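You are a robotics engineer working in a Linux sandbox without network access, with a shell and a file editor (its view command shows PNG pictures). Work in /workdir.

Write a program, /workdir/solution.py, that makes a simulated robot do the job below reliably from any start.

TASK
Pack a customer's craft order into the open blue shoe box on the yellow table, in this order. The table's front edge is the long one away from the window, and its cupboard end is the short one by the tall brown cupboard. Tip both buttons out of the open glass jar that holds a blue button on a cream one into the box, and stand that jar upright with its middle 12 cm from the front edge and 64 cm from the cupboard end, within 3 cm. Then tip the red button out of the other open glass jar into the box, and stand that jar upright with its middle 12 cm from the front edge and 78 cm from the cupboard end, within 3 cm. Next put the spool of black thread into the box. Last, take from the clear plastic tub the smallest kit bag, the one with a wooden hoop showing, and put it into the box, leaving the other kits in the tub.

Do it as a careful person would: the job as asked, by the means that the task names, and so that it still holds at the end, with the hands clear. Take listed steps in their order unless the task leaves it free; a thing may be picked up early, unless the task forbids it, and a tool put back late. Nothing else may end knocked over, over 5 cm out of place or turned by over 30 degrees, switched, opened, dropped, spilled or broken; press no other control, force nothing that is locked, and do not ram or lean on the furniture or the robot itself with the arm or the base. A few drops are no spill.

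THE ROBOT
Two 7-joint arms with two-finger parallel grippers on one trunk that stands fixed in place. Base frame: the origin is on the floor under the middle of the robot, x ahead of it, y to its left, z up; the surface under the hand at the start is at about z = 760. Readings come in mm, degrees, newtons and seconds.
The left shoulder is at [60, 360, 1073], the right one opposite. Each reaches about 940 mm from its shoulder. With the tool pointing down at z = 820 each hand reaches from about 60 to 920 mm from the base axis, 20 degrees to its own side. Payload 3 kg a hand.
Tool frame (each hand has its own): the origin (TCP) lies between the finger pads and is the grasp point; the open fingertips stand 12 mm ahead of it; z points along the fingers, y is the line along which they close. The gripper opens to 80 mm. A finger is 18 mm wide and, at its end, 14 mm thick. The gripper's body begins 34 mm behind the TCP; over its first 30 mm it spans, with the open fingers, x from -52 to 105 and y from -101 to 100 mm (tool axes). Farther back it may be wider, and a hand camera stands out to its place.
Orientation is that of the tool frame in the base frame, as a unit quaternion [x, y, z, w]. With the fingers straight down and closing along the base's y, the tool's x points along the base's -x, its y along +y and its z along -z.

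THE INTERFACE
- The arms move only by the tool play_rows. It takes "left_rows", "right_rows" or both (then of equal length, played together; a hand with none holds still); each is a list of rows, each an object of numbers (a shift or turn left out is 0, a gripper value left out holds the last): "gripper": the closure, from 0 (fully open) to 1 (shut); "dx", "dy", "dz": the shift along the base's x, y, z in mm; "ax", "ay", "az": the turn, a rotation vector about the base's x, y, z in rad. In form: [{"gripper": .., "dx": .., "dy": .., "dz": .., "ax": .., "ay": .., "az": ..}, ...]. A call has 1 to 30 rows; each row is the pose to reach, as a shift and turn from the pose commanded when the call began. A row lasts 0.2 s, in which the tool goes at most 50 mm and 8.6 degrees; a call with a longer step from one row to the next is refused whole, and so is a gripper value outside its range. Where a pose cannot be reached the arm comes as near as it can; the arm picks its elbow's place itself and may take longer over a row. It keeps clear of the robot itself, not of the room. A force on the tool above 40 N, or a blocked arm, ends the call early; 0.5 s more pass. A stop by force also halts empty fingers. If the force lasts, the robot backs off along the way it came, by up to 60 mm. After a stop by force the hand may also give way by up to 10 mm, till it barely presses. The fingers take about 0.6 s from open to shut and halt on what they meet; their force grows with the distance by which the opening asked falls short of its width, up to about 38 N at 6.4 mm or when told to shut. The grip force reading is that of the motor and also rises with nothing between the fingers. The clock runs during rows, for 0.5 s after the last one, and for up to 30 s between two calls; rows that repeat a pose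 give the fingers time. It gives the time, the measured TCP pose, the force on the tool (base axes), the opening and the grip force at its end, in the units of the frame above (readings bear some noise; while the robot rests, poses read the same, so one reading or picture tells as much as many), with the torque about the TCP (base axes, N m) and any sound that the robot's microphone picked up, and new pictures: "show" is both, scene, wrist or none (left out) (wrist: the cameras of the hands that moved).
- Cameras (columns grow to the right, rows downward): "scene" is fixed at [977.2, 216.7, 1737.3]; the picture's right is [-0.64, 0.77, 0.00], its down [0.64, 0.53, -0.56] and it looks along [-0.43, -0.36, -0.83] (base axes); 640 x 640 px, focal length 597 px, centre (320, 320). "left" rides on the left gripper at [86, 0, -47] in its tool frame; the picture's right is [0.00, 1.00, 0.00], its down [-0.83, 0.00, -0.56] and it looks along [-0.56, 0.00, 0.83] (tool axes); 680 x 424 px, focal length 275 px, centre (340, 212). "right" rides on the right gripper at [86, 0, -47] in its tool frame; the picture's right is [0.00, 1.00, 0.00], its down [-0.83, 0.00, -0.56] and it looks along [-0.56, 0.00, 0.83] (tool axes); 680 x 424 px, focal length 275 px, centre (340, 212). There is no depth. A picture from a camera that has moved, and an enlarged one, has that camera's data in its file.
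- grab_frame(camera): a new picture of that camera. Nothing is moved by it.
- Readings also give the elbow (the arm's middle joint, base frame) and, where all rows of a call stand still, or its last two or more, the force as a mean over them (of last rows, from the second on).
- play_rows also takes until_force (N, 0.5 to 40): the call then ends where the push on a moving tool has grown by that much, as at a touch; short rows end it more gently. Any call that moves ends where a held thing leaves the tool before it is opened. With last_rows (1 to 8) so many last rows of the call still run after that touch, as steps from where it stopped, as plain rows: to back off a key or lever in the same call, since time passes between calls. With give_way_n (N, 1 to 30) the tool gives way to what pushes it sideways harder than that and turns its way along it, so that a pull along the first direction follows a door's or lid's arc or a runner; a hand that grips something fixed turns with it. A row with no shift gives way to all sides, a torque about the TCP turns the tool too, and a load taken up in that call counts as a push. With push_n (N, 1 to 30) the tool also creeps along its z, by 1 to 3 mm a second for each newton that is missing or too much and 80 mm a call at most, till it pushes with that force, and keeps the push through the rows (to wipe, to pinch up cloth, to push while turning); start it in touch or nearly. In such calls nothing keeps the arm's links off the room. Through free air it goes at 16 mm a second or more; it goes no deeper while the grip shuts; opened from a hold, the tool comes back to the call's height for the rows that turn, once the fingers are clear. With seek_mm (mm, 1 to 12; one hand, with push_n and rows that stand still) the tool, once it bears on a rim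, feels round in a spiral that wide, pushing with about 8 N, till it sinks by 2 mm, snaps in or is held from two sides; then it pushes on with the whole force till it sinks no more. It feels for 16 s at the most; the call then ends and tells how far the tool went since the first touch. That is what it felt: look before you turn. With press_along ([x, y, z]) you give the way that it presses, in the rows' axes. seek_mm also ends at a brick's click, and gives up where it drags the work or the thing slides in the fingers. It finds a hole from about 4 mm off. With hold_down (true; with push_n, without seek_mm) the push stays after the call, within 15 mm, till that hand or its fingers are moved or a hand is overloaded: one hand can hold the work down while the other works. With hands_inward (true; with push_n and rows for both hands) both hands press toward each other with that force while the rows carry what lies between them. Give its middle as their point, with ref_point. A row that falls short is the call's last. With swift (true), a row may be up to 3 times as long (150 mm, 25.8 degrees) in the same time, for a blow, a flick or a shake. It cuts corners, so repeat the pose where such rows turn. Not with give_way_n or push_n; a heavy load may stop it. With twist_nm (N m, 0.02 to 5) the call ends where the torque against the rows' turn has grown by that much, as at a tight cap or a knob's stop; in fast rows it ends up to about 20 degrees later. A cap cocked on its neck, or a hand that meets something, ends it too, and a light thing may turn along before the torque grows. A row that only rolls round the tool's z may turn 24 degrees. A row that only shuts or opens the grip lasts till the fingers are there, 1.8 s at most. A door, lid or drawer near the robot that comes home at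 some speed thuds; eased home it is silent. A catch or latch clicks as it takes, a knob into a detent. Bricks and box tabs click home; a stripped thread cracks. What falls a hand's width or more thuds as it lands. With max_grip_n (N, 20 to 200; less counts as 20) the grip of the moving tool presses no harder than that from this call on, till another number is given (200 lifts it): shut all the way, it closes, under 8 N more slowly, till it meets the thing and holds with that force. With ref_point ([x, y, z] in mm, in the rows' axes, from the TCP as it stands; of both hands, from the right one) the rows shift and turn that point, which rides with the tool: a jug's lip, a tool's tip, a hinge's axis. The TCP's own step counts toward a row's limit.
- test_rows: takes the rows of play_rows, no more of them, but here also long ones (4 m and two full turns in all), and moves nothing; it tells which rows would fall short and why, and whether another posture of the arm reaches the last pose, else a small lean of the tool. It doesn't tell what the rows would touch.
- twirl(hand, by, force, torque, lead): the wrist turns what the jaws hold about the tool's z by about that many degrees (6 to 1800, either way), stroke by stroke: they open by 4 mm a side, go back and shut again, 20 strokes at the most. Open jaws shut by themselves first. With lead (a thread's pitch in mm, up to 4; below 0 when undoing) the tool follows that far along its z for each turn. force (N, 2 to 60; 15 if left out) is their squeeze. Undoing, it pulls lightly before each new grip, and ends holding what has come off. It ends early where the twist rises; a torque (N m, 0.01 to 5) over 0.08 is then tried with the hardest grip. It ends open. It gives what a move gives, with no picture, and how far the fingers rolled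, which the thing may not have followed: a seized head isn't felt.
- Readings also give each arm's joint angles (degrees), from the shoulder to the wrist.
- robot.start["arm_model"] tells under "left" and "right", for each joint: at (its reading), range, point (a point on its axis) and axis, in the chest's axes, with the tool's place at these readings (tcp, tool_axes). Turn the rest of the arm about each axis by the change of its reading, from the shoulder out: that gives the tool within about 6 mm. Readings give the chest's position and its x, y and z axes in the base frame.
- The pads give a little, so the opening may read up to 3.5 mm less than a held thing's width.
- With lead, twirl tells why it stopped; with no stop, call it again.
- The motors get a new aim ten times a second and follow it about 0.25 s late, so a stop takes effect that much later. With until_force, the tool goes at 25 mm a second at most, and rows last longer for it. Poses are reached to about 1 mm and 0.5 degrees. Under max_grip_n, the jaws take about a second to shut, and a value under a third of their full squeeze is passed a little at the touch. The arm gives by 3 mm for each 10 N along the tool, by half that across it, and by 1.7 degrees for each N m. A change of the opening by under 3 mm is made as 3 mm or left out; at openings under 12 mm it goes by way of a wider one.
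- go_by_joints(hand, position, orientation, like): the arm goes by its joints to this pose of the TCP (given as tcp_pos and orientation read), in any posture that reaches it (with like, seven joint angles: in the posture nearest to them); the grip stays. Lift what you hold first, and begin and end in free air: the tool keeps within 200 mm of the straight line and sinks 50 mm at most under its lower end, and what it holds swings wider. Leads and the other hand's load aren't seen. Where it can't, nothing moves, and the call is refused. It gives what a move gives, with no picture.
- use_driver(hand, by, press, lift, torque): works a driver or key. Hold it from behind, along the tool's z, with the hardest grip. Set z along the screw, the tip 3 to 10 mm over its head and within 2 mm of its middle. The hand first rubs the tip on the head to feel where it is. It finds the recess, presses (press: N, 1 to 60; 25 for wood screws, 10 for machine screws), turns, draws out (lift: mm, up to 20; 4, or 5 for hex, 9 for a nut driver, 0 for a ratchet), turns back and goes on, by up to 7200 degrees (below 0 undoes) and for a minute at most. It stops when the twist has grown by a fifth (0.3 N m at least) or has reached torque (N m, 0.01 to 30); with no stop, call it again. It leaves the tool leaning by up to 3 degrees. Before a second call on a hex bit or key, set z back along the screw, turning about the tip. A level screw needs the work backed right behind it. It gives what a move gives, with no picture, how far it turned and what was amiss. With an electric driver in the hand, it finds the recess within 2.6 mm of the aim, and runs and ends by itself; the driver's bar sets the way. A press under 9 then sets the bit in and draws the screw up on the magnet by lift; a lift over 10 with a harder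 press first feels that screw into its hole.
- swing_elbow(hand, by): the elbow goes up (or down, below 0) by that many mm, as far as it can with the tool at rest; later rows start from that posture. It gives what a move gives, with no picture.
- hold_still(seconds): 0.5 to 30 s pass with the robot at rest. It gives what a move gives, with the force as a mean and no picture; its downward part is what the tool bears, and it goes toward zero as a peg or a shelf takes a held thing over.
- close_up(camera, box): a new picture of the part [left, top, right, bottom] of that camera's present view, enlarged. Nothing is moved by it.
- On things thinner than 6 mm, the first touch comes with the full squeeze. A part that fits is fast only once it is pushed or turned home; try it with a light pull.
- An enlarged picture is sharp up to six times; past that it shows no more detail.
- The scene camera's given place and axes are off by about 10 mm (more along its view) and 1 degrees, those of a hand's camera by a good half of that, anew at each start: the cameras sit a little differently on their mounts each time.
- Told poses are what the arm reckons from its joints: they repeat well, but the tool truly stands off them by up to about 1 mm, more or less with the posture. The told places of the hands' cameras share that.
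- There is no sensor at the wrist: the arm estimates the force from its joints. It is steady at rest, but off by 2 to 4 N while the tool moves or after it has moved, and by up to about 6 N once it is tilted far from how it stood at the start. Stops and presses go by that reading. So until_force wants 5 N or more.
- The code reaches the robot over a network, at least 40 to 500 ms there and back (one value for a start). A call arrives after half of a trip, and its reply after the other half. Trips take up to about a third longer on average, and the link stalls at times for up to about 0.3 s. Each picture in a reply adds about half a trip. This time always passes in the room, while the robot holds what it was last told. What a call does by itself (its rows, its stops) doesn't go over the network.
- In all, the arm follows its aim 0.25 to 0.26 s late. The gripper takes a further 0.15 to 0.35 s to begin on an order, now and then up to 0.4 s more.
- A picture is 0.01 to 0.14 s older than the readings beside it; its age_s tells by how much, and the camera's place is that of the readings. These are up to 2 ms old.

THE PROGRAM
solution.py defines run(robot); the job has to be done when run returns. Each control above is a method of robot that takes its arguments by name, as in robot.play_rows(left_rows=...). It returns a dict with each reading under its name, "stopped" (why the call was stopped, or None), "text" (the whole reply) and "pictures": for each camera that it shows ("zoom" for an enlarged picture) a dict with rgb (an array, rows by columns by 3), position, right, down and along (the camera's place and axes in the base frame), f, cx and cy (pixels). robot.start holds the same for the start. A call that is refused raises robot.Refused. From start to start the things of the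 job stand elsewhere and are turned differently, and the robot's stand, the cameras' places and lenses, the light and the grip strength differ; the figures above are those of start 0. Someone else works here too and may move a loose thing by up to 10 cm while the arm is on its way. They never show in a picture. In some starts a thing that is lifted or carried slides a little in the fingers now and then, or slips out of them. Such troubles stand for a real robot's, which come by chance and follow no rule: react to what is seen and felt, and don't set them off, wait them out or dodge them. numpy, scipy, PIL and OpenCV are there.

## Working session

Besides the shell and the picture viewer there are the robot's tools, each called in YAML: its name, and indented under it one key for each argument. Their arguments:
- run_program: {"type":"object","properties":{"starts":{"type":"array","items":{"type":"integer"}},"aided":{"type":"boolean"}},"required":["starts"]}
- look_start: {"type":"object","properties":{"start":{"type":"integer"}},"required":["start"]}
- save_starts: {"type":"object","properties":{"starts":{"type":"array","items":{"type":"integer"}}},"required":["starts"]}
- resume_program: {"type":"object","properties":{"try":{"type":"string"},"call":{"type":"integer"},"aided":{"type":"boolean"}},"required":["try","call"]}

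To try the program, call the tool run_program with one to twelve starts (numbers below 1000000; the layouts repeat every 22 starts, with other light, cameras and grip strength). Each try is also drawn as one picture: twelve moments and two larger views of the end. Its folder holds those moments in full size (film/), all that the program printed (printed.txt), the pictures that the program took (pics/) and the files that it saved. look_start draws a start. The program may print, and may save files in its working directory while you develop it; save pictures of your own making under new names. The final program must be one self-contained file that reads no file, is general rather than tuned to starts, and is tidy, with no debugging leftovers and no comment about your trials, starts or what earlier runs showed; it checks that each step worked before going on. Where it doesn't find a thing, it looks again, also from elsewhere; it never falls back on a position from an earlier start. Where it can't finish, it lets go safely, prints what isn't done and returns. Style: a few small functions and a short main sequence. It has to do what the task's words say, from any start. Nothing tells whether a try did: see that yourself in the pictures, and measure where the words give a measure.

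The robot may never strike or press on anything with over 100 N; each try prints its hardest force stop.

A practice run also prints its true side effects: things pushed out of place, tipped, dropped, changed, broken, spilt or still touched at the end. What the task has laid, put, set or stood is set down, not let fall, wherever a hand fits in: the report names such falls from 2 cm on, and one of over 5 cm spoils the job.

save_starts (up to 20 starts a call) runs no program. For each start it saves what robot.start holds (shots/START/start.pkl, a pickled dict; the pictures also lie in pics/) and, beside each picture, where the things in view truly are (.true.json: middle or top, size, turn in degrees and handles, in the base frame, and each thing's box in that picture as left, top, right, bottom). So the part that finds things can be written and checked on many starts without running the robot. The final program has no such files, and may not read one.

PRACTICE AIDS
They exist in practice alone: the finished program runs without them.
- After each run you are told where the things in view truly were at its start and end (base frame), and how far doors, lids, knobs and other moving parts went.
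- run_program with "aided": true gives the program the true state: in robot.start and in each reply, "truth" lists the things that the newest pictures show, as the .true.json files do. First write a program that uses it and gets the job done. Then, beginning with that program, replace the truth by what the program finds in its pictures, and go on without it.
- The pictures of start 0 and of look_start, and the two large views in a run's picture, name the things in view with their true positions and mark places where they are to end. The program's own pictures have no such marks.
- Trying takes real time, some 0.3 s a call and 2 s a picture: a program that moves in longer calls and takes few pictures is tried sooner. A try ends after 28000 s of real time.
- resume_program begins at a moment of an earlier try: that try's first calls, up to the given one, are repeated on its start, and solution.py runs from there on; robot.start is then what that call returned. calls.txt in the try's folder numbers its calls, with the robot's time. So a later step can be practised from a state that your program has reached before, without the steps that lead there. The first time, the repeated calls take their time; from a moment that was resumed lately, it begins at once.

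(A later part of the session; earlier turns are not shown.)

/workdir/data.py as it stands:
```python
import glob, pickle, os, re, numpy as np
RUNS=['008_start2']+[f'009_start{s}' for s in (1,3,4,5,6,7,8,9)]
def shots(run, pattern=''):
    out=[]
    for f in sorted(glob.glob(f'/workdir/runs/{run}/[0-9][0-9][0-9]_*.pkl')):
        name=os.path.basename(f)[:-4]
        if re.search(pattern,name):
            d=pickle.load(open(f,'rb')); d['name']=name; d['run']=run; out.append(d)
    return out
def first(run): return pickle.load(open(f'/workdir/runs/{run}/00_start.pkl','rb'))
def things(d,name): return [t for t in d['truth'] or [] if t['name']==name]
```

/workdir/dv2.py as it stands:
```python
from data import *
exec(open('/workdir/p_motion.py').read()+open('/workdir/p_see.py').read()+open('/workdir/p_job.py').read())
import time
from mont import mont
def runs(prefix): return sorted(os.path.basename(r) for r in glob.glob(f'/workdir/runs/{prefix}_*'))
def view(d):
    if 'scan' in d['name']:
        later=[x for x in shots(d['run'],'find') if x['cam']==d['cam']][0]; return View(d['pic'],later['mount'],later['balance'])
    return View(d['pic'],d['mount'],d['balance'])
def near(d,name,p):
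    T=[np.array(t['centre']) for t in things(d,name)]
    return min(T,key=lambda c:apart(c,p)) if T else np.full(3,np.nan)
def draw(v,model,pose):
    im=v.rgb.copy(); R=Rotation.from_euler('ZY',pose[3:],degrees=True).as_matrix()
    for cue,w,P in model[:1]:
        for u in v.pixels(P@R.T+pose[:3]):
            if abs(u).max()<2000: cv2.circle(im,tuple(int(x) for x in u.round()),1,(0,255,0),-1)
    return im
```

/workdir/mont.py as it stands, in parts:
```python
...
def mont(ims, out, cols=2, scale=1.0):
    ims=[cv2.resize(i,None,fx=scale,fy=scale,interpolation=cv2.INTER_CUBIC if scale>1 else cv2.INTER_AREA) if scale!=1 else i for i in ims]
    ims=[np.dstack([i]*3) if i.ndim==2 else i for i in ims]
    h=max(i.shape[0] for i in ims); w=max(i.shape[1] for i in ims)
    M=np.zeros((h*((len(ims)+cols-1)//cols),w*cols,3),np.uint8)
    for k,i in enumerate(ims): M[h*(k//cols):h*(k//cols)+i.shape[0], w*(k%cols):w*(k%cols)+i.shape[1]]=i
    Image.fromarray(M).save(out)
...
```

run_program:
  starts: [20,21,2002,2003,2004,2005,2006,2007,2008,2009,2010,2011]

```text
start 20: the program ran to its end; ended at 260 s after 133 calls; force stops 0; side effects: none; picture: runs/054_start20/film.png
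truly, at the start (base frame, mm): tall jam jar middle [700.0, 120.0, 804.0], turned -90.0 degrees; shoe box middle [575.0, -163.0, 818.0], turned 92.0 degrees; coat button middle [700.0, 120.0, 771.0], turned -90.0 degrees; yellow table top [600.0, 320.0, 760.0], turned -90.0 degrees; tall jam jar middle [740.0, 250.0, 804.0], turned -90.0 degrees; coat button middle [740.0, 250.0, 766.0], turned -90.0 degrees; thread spool middle [742.0, 22.0, 781.0], turned -143.0 degrees; stock shoe box top [575.0, -163.0, 764.0], turned 92.0 degrees; dream catcher kit middle [809.0, -414.0, 860.0], turned -90.0 degrees
truly, at the end (base frame, mm): tall jam jar middle [554.0, 100.0, 804.0], turned -90.0 degrees; shoe box middle [575.0, -163.0, 818.0], turned 92.0 degrees; coat button middle [599.0, -216.0, 766.0], turned -44.0 degrees; coat button middle [649.0, -122.0, 766.0], turned 36.0 degrees; yellow table top [600.0, 320.0, 760.0], turned -90.0 degrees; tall jam jar middle [555.0, 241.0, 804.0], turned -90.0 degrees; coat button middle [496.0, -121.0, 766.0], turned -152.0 degrees; thread spool middle [605.0, -106.0, 785.0], turned -125.0 degrees; stock shoe box top [575.0, -163.0, 764.0], turned 92.0 degrees; dream catcher kit middle [585.0, -199.0, 783.0]
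Done: finding the things
Done: emptying and standing the first jar
Done: emptying and standing the second jar
Done: packing the spool
Done: packing the kit

start 21: the program ran to its end; ended at 299 s after 132 calls; force stops 0; side effects: none; picture: runs/054_start21/film.png
truly, at the start (base frame, mm): tall jam jar middle [700.0, 120.0, 804.0], turned -90.0 degrees; shoe box middle [567.0, -136.0, 818.0], turned 94.0 degrees; coat button middle [700.0, 120.0, 771.0], turned -90.0 degrees; yellow table top [600.0, 320.0, 760.0], turned -90.0 degrees; tall jam jar middle [740.0, 250.0, 804.0], turned -90.0 degrees; coat button middle [740.0, 250.0, 766.0], turned -90.0 degrees; thread spool middle [774.0, 31.0, 781.0], turned 176.0 degrees; stock shoe box top [567.0, -136.0, 764.0], turned 94.0 degrees; dream catcher kit middle [809.0, -414.0, 860.0], turned -90.0 degrees; colouring kit middle [863.0, -384.0, 891.0], turned -91.0 degrees; scratch art kit middle [834.0, -418.0, 867.0], turned -91.0 degrees
truly, at the end (base frame, mm): tall jam jar middle [555.0, 97.0, 804.0], turned -90.0 degrees; shoe box middle [567.0, -136.0, 818.0], turned 94.0 degrees; coat button middle [641.0, -185.0, 766.0], turned 107.0 degrees; coat button middle [624.0, -233.0, 766.0], turned -98.0 degrees; yellow table top [600.0, 320.0, 760.0], turned -90.0 degrees; tall jam jar middle [555.0, 238.0, 804.0], turned -90.0 degrees; coat button middle [619.0, -166.0, 766.0], turned -80.0 degrees; thread spool middle [592.0, -79.0, 785.0], turned -164.0 degrees; stock shoe box top [567.0, -136.0, 764.0], turned 94.0 degrees; dream catcher kit middle [566.0, -174.0, 775.0]
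truly, parts that move: button tin lid turns from 0 (shut) to 110 (open) degrees: -0 at the start, -0 to -0 on the way, -0 at the end
Done: finding the things
Done: emptying and standing the first jar
Done: emptying and standing the second jar
Done: packing the spool
Done: packing the kit

start 2002: the program ran to its end; ended at 257 s after 132 calls; force stops 0; side effects: none; picture: runs/054_start2002/film.png
truly, at the start (base frame, mm): tall jam jar middle [650.0, 120.0, 804.0], turned -90.0 degrees; shoe box middle [542.0, -140.0, 818.0], turned 83.0 degrees; coat button middle [650.0, 120.0, 771.0], turned -90.0 degrees; coat button middle [650.0, 120.0, 766.0], turned -90.0 degrees; yellow table top [550.0, 320.0, 760.0], turned -90.0 degrees; tall jam jar middle [690.0, 250.0, 804.0], turned -90.0 degrees; coat button middle [690.0, 250.0, 766.0], turned -90.0 degrees; thread spool middle [771.0, 38.0, 781.0], turned -11.0 degrees; stock shoe box top [542.0, -140.0, 764.0], turned 83.0 degrees; dream catcher kit middle [759.0, -414.0, 860.0], turned -90.0 degrees; colouring kit middle [813.0, -384.0, 891.0], turned -91.0 degrees; scratch art kit middle [783.0, -418.0, 867.0], turned -91.0 degrees; lolly stick kit middle [829.0, -420.0, 871.0], turned -89.0 degrees; navy fabric pack middle [763.0, -168.0, 773.0], turned -85.0 degrees
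truly, at the end (base frame, mm): tall jam jar middle [505.0, 96.0, 804.0], turned -90.0 degrees; shoe box middle [542.0, -140.0, 818.0], turned 83.0 degrees; coat button middle [539.0, -17.0, 778.0], turned -79.0 degrees; coat button middle [505.0, -287.0, 778.0], turned -7.0 degrees; yellow table top [550.0, 320.0, 760.0], turned -90.0 degrees; tall jam jar middle [506.0, 237.0, 804.0], turned -90.0 degrees; coat button middle [574.0, -193.0, 766.0], turned -70.0 degrees; thread spool middle [579.0, -91.0, 785.0], turned -2.0 degrees; stock shoe box top [542.0, -140.0, 764.0], turned 83.0 degrees; dream catcher kit middle [532.0, -177.0, 781.0]; colouring kit middle [813.0, -383.0, 891.0], turned -91.0 degrees; scratch art kit middle [783.0, -418.0, 867.0], turned -91.0 degrees
truly, parts that move: kitchen scale tare button slides from 0 (shut) to 2 (open) mm: -0 at the start, -0 to -0 on the way, -0 at the end; button tin lid turns from 0 (shut) to 110 (open) degrees: -0 at the start, -0 to -0 on the way, -0 at the end
Done: finding the things
Done: emptying and standing the first jar
Done: emptying and standing the second jar
Done: packing the spool
Done: packing the kit

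start 2003: the program ran to its end; ended at 302 s after 144 calls; force stops 0; side effects: none; picture: runs/054_start2003/film.png
truly, at the start (base frame, mm): tall jam jar middle [600.0, 170.0, 804.0], turned -90.0 degrees; shoe box middle [480.0, -130.0, 818.0], turned -90.0 degrees; coat button middle [600.0, 170.0, 771.0], turned -90.0 degrees; coat button middle [600.0, 170.0, 766.0], turned -90.0 degrees; yellow table top [500.0, 370.0, 760.0], turned -90.0 degrees; tall jam jar middle [640.0, 300.0, 804.0], turned -90.0 degrees; coat button middle [640.0, 300.0, 766.0], turned -90.0 degrees; thread spool middle [703.0, 111.0, 781.0], turned 113.0 degrees; stock shoe box top [480.0, -130.0, 764.0], turned -90.0 degrees; dream catcher kit middle [709.0, -364.0, 860.0], turned -90.0 degrees; colouring kit middle [763.0, -334.0, 891.0], turned -91.0 degrees; handwritten price card middle [909.0, -402.0, 1021.0], turned -90.0 degrees; scratch art kit middle [734.0, -368.0, 867.0], turned -91.0 degrees; lolly stick kit middle [780.0, -370.0, 871.0], turned -89.0 degrees
truly, at the end (base frame, mm): tall jam jar middle [458.0, 147.0, 804.0], turned -90.0 degrees; shoe box middle [480.0, -130.0, 818.0], turned -90.0 degrees; coat button middle [527.0, -168.0, 766.0], turned -94.0 degrees; coat button middle [558.0, -129.0, 766.0], turned 175.0 degrees; tall jam jar middle [455.0, 287.0, 804.0], turned -90.0 degrees; coat button middle [432.0, 15.0, 778.0], turned -174.0 degrees; thread spool middle [505.0, -64.0, 785.0], turned 79.0 degrees; stock shoe box top [480.0, -130.0, 764.0], turned -90.0 degrees; dream catcher kit middle [471.0, -161.0, 781.0]; colouring kit middle [763.0, -333.0, 891.0], turned -91.0 degrees; scratch art kit middle [734.0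, -368.0, 867.0], turned -91.0 degrees; lolly stick kit middle [780.0, -370.0, 871.0], turned -89.0 degrees
truly, parts that move: left stock cupboard door turns from 0 (shut) to 92 (open) degrees: 0 at the start, 0 to 0 on the way, 0 at the end; button tin lid turns from 0 (shut) to 110 (open) degrees: -0 at the start, -0 to -0 on the way, -0 at the end
Done: finding the things
Done: emptying and standing the first jar
Done: emptying and standing the second jar
Mishap: the spool is not where it was
Done: packing the spool
Done: packing the kit

start 2004: the program ran to its end; ended at 266 s after 132 calls; force stops 0; side effects: none; picture: runs/054_start2004/film.png
truly, at the start (base frame, mm): tall jam jar middle [700.0, 170.0, 804.0], turned -90.0 degrees; shoe box middle [591.0, -74.0, 818.0], turned 86.0 degrees; coat button middle [700.0, 170.0, 771.0], turned -90.0 degrees; yellow table top [600.0, 370.0, 760.0], turned -90.0 degrees; tall jam jar middle [740.0, 300.0, 804.0], turned -90.0 degrees; coat button middle [740.0, 300.0, 766.0], turned -90.0 degrees; thread spool middle [797.0, 128.0, 781.0], turned -27.0 degrees; stock shoe box top [591.0, -74.0, 764.0], turned 86.0 degrees; dream catcher kit middle [809.0, -364.0, 860.0], turned -90.0 degrees
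truly, at the end (base frame, mm): tall jam jar middle [552.0, 147.0, 804.0], turned -90.0 degrees; shoe box middle [591.0, -74.0, 818.0], turned 86.0 degrees; coat button middle [652.0, -111.0, 766.0], turned -15.0 degrees; coat button middle [576.0, -73.0, 766.0], turned 94.0 degrees; yellow table top [600.0, 370.0, 760.0], turned -90.0 degrees; tall jam jar middle [554.0, 288.0, 804.0], turned -90.0 degrees; coat button middle [636.0, -90.0, 769.0], turned -102.0 degrees; thread spool middle [623.0, -16.0, 785.0], turned -20.0 degrees; stock shoe box top [591.0, -74.0, 764.0], turned 86.0 degrees; dream catcher kit middle [584.0, -110.0, 782.0]
truly, parts that move: button tin lid turns from 0 (shut) to 110 (open) degrees: -0 at the start, -0 to -0 on the way, -0 at the end
Done: finding the things
Done: emptying and standing the first jar
Done: emptying and standing the second jar
Done: packing the spool
Done: packing the kit

start 2005: the program ran to its end; ended at 317 s after 152 calls; force stops 0; side effects: none; picture: runs/054_start2005/film.png
truly, at the start (base frame, mm): tall jam jar middle [650.0, 120.0, 804.0], turned -90.0 degrees; shoe box middle [548.0, -211.0, 818.0], turned 90.0 degrees; coat button middle [650.0, 120.0, 771.0], turned -90.0 degrees; yellow table top [550.0, 320.0, 760.0], turned -90.0 degrees; tall jam jar middle [690.0, 250.0, 804.0], turned -90.0 degrees; coat button middle [690.0, 250.0, 766.0], turned -90.0 degrees; thread spool middle [712.0, 50.0, 781.0], turned 129.0 degrees; stock shoe box top [548.0, -211.0, 764.0], turned 90.0 degrees; dream catcher kit middle [759.0, -414.0, 860.0], turned -90.0 degrees; colouring kit middle [813.0, -384.0, 891.0], turned -91.0 degrees
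truly, at the end (base frame, mm): tall jam jar middle [505.0, 98.0, 804.0], turned -90.0 degrees; shoe box middle [548.0, -211.0, 818.0], turned 90.0 degrees; coat button middle [622.0, -185.0, 766.0], turned -109.0 degrees; coat button middle [546.0, -285.0, 766.0], turned -76.0 degrees; yellow table top [550.0, 320.0, 760.0], turned -90.0 degrees; tall jam jar middle [506.0, 238.0, 804.0], turned -90.0 degrees; coat button middle [522.0, -169.0, 766.0], turned -139.0 degrees; thread spool middle [579.0, -162.0, 785.0], turned 125.0 degrees; stock shoe box top [548.0, -211.0, 764.0], turned 90.0 degrees; dream catcher kit middle [556.0, -260.0, 776.0]; colouring kit middle [813.0, -383.0, 891.0], turned -91.0 degrees; scratch art kit middle [783.0, -418.0, 867.0], turned -91.0 degrees
truly, parts that move: kitchen scale tare button slides from 0 (shut) to 2 (open) mm: -0 at the start, -0 to -0 on the way, -0 at the end
Done: finding the things
Mishap: stopped in row 4 (left hand): the held thing left the tool; the commanded pose is now the measured one
Done: emptying and standing the first jar
Done: emptying and standing the second jar
Done: packing the spool
Done: packing the kit

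start 2006: the program ran to its end; ended at 276 s after 132 calls; force stops 0; side effects: none; picture: runs/054_start2006/film.png
truly, at the start (base frame, mm): tall jam jar middle [650.0, 220.0, 804.0], turned -90.0 degrees; shoe box middle [525.0, -42.0, 818.0], turned 92.0 degrees; coat button middle [650.0, 220.0, 771.0], turned -90.0 degrees; yellow table top [550.0, 420.0, 760.0], turned -90.0 degrees; tall jam jar middle [690.0, 350.0, 804.0], turned -90.0 degrees; coat button middle [690.0, 350.0, 766.0], turned -90.0 degrees; thread spool middle [696.0, 72.0, 781.0], turned -128.0 degrees; stock shoe box top [525.0, -42.0, 764.0], turned 92.0 degrees; dream catcher kit middle [759.0, -314.0, 860.0], turned -90.0 degrees; colouring kit middle [813.0, -284.0, 891.0], turned -91.0 degrees; scratch art kit middle [784.0, -318.0, 867.0], turned -91.0 degrees
truly, at the end (base frame, mm): tall jam jar middle [506.0, 198.0, 804.0], turned -90.0 degrees; shoe box middle [525.0, -42.0, 818.0], turned 92.0 degrees; coat button middle [599.0, -60.0, 766.0], turned -75.0 degrees; coat button middle [595.0, 61.0, 766.0], turned 177.0 degrees; yellow table top [550.0, 420.0, 760.0], turned -90.0 degrees; tall jam jar middle [507.0, 333.0, 804.0], turned -90.0 degrees; coat button middle [553.0, -48.0, 766.0], turned -8.0 degrees; thread spool middle [541.0, 30.0, 785.0], turned 31.0 degrees; stock shoe box top [525.0, -42.0, 764.0], turned 92.0 degrees; dream catcher kit middle [531.0, -80.0, 780.0]; scratch art kit middle [783.0, -318.0, 867.0], turned -91.0 degrees; colouring kit middle [813.0, -283.0, 891.0], turned -91.0 degrees
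truly, parts that move: left stock cupboard door turns from 0 (shut) to 92 (open) degrees: 0 at the start, 0 to 0 on the way, 0 at the end
Done: finding the things
Done: emptying and standing the first jar
Done: emptying and standing the second jar
Done: packing the spool
Done: packing the kit

start 2007: the program ran to its end; ended at 318 s after 148 calls; force stops 0; side effects: none; picture: runs/054_start2007/film.png
truly, at the start (base frame, mm): tall jam jar middle [650.0, 120.0, 804.0], turned -90.0 degrees; shoe box middle [512.0, -284.0, 818.0], turned 91.0 degrees; coat button middle [650.0, 120.0, 771.0], turned -90.0 degrees; yellow table top [550.0, 320.0, 760.0], turned -90.0 degrees; tall jam jar middle [690.0, 250.0, 804.0], turned -90.0 degrees; coat button middle [690.0, 250.0, 766.0], turned -90.0 degrees; thread spool middle [728.0, -45.0, 781.0], turned -46.0 degrees; stock shoe box top [512.0, -284.0, 764.0], turned 91.0 degrees; dream catcher kit middle [759.0, -414.0, 860.0], turned -90.0 degrees
truly, at the end (base frame, mm): tall jam jar middle [505.0, 95.0, 804.0], turned -90.0 degrees; shoe box middle [512.0, -284.0, 818.0], turned 91.0 degrees; coat button middle [536.0, -329.0, 769.0], turned -56.0 degrees; coat button middle [560.0, -324.0, 766.0], turned 87.0 degrees; yellow table top [550.0, 320.0, 760.0], turned -90.0 degrees; tall jam jar middle [506.0, 236.0, 804.0], turned -90.0 degrees; coat button middle [532.0, -343.0, 772.0], turned -5.0 degrees; thread spool middle [539.0, -231.0, 785.0], turned -73.0 degrees; stock shoe box top [512.0, -284.0, 764.0], turned 91.0 degrees; dream catcher kit middle [511.0, -328.0, 776.0]; colouring kit middle [813.0, -383.0, 891.0], turned -91.0 degrees; scratch art kit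 middle [783.0, -418.0, 867.0], turned -91.0 degrees
Done: finding the things
Done: emptying and standing the first jar
Done: emptying and standing the second jar
Done: packing the spool
Done: packing the kit

start 2008: the program ran to its end; ended at 290 s after 133 calls; force stops 0; side effects: none; picture: runs/054_start2008/film.png
truly, at the start (base frame, mm): tall jam jar middle [650.0, 120.0, 804.0], turned -90.0 degrees; shoe box middle [513.0, -143.0, 818.0], turned 69.0 degrees; coat button middle [650.0, 120.0, 771.0], turned -90.0 degrees; yellow table top [550.0, 320.0, 760.0], turned -90.0 degrees; tall jam jar middle [690.0, 250.0, 804.0], turned -90.0 degrees; coat button middle [690.0, 250.0, 766.0], turned -90.0 degrees; thread spool middle [754.0, 86.0, 781.0], turned -135.0 degrees; stock shoe box top [513.0, -143.0, 764.0], turned 69.0 degrees; dream catcher kit middle [759.0, -414.0, 860.0], turned -90.0 degrees
truly, at the end (base frame, mm): tall jam jar middle [505.0, 97.0, 804.0], turned -90.0 degrees; shoe box middle [513.0, -143.0, 818.0], turned 69.0 degrees; coat button middle [521.0, -188.0, 766.0], turned -66.0 degrees; coat button middle [544.0, -281.0, 766.0], turned 113.0 degrees; yellow table top [550.0, 320.0, 760.0], turned -90.0 degrees; tall jam jar middle [505.0, 236.0, 804.0], turned -90.0 degrees; coat button middle [487.0, 9.0, 766.0], turned 142.0 degrees; thread spool middle [563.0, -102.0, 785.0], turned -128.0 degrees; stock shoe box top [513.0, -143.0, 764.0], turned 69.0 degrees; dream catcher kit middle [503.0, -184.0, 783.0]; colouring kit middle [813.0, -383.0, 891.0], turned -91.0 degrees; scratch art kit middle [783.0, -418.0, 867.0], turned -91.0 degrees
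truly, parts that move: button tin lid turns from 0 (shut) to 110 (open) degrees: -0 at the start, -0 to -0 on the way, -0 at the end
Done: finding the things
Done: emptying and standing the first jar
Done: emptying and standing the second jar
Done: packing the spool
Done: packing the kit

start 2009: the program ran to its end; ended at 258 s after 132 calls; force stops 0; side effects: none; picture: runs/054_start2009/film.png
truly, at the start (base frame, mm): tall jam jar middle [600.0, 220.0, 804.0], turned -90.0 degrees; shoe box middle [490.0, -38.0, 818.0], turned 92.0 degrees; coat button middle [600.0, 220.0, 771.0], turned -90.0 degrees; coat button middle [600.0, 220.0, 766.0], turned -90.0 degrees; yellow table top [500.0, 420.0, 760.0], turned -90.0 degrees; tall jam jar middle [640.0, 350.0, 804.0], turned -90.0 degrees; coat button middle [640.0, 350.0, 766.0], turned -90.0 degrees; thread spool middle [687.0, 171.0, 781.0], turned 102.0 degrees; stock shoe box top [490.0, -38.0, 764.0], turned 92.0 degrees; dream catcher kit middle [709.0, -314.0, 860.0], turned -90.0 degrees; colouring kit middle [763.0, -284.0, 891.0], turned -91.0 degrees; navy fabric pack middle [713.0, -68.0, 773.0], turned -85.0 degrees; scratch art kit middle [734.0, -318.0, 867.0], turned -91.0 degrees
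truly, at the end (base frame, mm): tall jam jar middle [458.0, 196.0, 804.0], turned -85.0 degrees; shoe box middle [490.0, -38.0, 818.0], turned 92.0 degrees; coat button middle [553.0, -59.0, 766.0], turned -59.0 degrees; coat button middle [523.0, -67.0, 766.0], turned 85.0 degrees; yellow table top [500.0, 420.0, 760.0], turned -90.0 degrees; tall jam jar middle [455.0, 337.0, 804.0], turned -90.0 degrees; coat button middle [561.0, -26.0, 766.0], turned 147.0 degrees; thread spool middle [519.0, 16.0, 785.0], turned 120.0 degrees; stock shoe box top [490.0, -38.0, 764.0], turned 92.0 degrees; dream catcher kit middle [495.0, -80.0, 775.0]; scratch art kit middle [733.0, -318.0, 867.0], turned -91.0 degrees; colouring kit middle [763.0, -283.0, 891.0], turned -91.0 degrees; lolly stick kit middle [780.0, -320.0, 871.0], turned -89.0 degrees
truly, parts that move: left stock cupboard door turns from 0 (shut) to 92 (open) degrees: 0 at the start, 0 to 0 on the way, 0 at the end; button tin lid turns from 0 (shut) to 110 (open) degrees: -0 at the start, -0 to -0 on the way, -0 at the end
Done: finding the things
Done: emptying and standing the first jar
Done: emptying and standing the second jar
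Done: packing the spool
Done: packing the kit

start 2010: the program ran to its end; ended at 263 s after 133 calls; force stops 0; side effects: none; picture: runs/054_start2010/film.png
truly, at the start (base frame, mm): tall jam jar middle [650.0, 170.0, 804.0], turned -90.0 degrees; shoe box middle [530.0, -130.0, 818.0], turned -90.0 degrees; coat button middle [650.0, 170.0, 771.0], turned -90.0 degrees; coat button middle [650.0, 170.0, 766.0], turned -90.0 degrees; yellow table top [550.0, 370.0, 760.0], turned -90.0 degrees; tall jam jar middle [690.0, 300.0, 804.0], turned -90.0 degrees; coat button middle [690.0, 300.0, 766.0], turned -90.0 degrees; thread spool middle [730.0, 149.0, 781.0], turned -137.0 degrees; stock shoe box top [530.0, -130.0, 764.0], turned -90.0 degrees; dream catcher kit middle [759.0, -364.0, 860.0], turned -90.0 degrees; colouring kit middle [813.0, -334.0, 891.0], turned -91.0 degrees; scratch art kit middle [783.0, -368.0, 867.0], turned -91.0 degrees; lolly stick kit middle [829.0, -370.0, 871.0], turned -89.0 degrees; weighing bowl middle [735.0, 480.0, 783.0], turned -90.0 degrees; navy fabric pack middle [763.0, -118.0, 773.0], turned -85.0 degrees
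truly, at the end (base frame, mm): tall jam jar middle [506.0, 146.0, 804.0], turned -90.0 degrees; shoe box middle [530.0, -130.0, 818.0], turned -90.0 degrees; coat button middle [556.0, -164.0, 766.0], turned -113.0 degrees; coat button middle [601.0, -151.0, 766.0], turned 16.0 degrees; tall jam jar middle [506.0, 285.0, 804.0], turned -90.0 degrees; coat button middle [557.0, -161.0, 771.0], turned 79.0 degrees; thread spool middle [562.0, -78.0, 785.0], turned -117.0 degrees; stock shoe box top [530.0, -130.0, 764.0], turned -90.0 degrees; dream catcher kit middle [541.0, -183.0, 776.0]; scratch art kit middle [783.0, -368.0, 867.0], turned -91.0 degrees; colouring kit middle [813.0, -333.0, 891.0], turned -91.0 degrees
truly, parts that move: button tin lid turns from 0 (shut) to 110 (open) degrees: -0 at the start, -0 to -0 on the way, -0 at the end
Done: finding the things
Done: emptying and standing the first jar
Done: emptying and standing the second jar
Done: packing the spool
Done: packing the kit

start 2011: the program ran to its end; ended at 267 s after 133 calls; force stops 0; side effects: none; picture: runs/054_start2011/film.png
truly, at the start (base frame, mm): tall jam jar middle [700.0, 220.0, 804.0], turned -90.0 degrees; shoe box middle [581.0, -54.0, 818.0], turned 89.0 degrees; coat button middle [700.0, 220.0, 771.0], turned -90.0 degrees; yellow table top [600.0, 420.0, 760.0], turned -90.0 degrees; tall jam jar middle [740.0, 350.0, 804.0], turned -90.0 degrees; coat button middle [740.0, 350.0, 766.0], turned -90.0 degrees; thread spool middle [802.0, 193.0, 781.0], turned -12.0 degrees; stock shoe box top [581.0, -54.0, 764.0], turned 89.0 degrees; dream catcher kit middle [809.0, -314.0, 860.0], turned -90.0 degrees
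truly, at the end (base frame, mm): tall jam jar middle [554.0, 198.0, 804.0], turned -90.0 degrees; shoe box middle [581.0, -54.0, 818.0], turned 89.0 degrees; coat button middle [622.0, -113.0, 766.0], turned -156.0 degrees; coat button middle [644.0, -77.0, 766.0], turned -52.0 degrees; yellow table top [600.0, 420.0, 760.0], turned -90.0 degrees; tall jam jar middle [554.0, 336.0, 804.0], turned -90.0 degrees; coat button middle [658.0, -106.0, 766.0], turned -26.0 degrees; thread spool middle [615.0, 1.0, 785.0], turned -1.0 degrees; stock shoe box top [581.0, -54.0, 764.0], turned 89.0 degrees; dream catcher kit middle [591.0, -98.0, 780.0]
truly, parts that move: kitchen scale tare button slides from 0 (shut) to 2 (open) mm: -0 at the start, -0 to -0 on the way, -0 at the end; button tin lid turns from 0 (shut) to 110 (open) degrees: -0 at the start, -0 to -0 on the way, -0 at the end
Done: finding the things
Done: emptying and standing the first jar
Done: emptying and standing the second jar
Done: packing the spool
Done: packing the kit
```

```bash
cd /workdir; python - <<'EOF'
from dv2 import *
ims=[]
for s in (20,21,2005,2007):
    f=sorted(glob.glob(f'/workdir/runs/054_start{s}/pics/*_right.png'))[-1]; ims.append(cv2.imread(f)[...,::-1])
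mont(ims,'v/a.png',2,.8)
EOF
cat runs/054_start2005/printed.txt
```

```text
Done: finding the things
Mishap: stopped in row 4 (left hand): the held thing left the tool; the commanded pose is now the measured one
Done: emptying and standing the first jar
Done: emptying and standing the second jar
Done: packing the spool
Done: packing the kit
```

View /workdir/v/a.png

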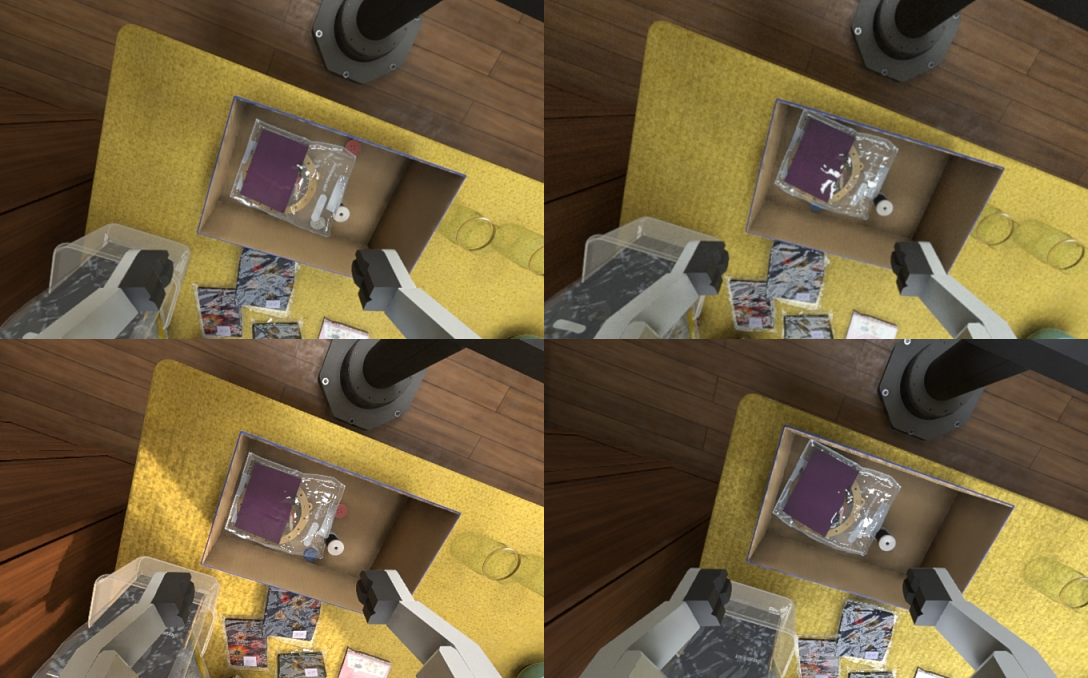

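```bash
cd /workdir && cmp solution.py final_v2.py && echo same && wc -l solution.py && python3 -m py_compile solution.py && grep -n "open(\|truth\|pickle\|imwrite\|\.save(" solution.py; grep -n "#" solution.py | head -80
```

```text
same
784 solution.py
20:# ---------------------------------------------------------------- geometry
66:# ---------------------------------------------------------------- arms
213:# ---------------------------------------------------------------- seeing
215:# Limits of yellowness, warmth and lightness (see View.tones), once the cloth has been balanced to CLOTH.
222:# Mixes of these tones by which a pixel may stand out, and the width of its surroundings.
285:# A model lists points about a thing's middle, with the cue that speaks for (+) or against (-) it there.
362:# ---------------------------------------------------------------- things
513:# ---------------------------------------------------------------- jars
609:# ---------------------------------------------------------------- spool
670:# ---------------------------------------------------------------- kit
744:# ---------------------------------------------------------------- the job
```

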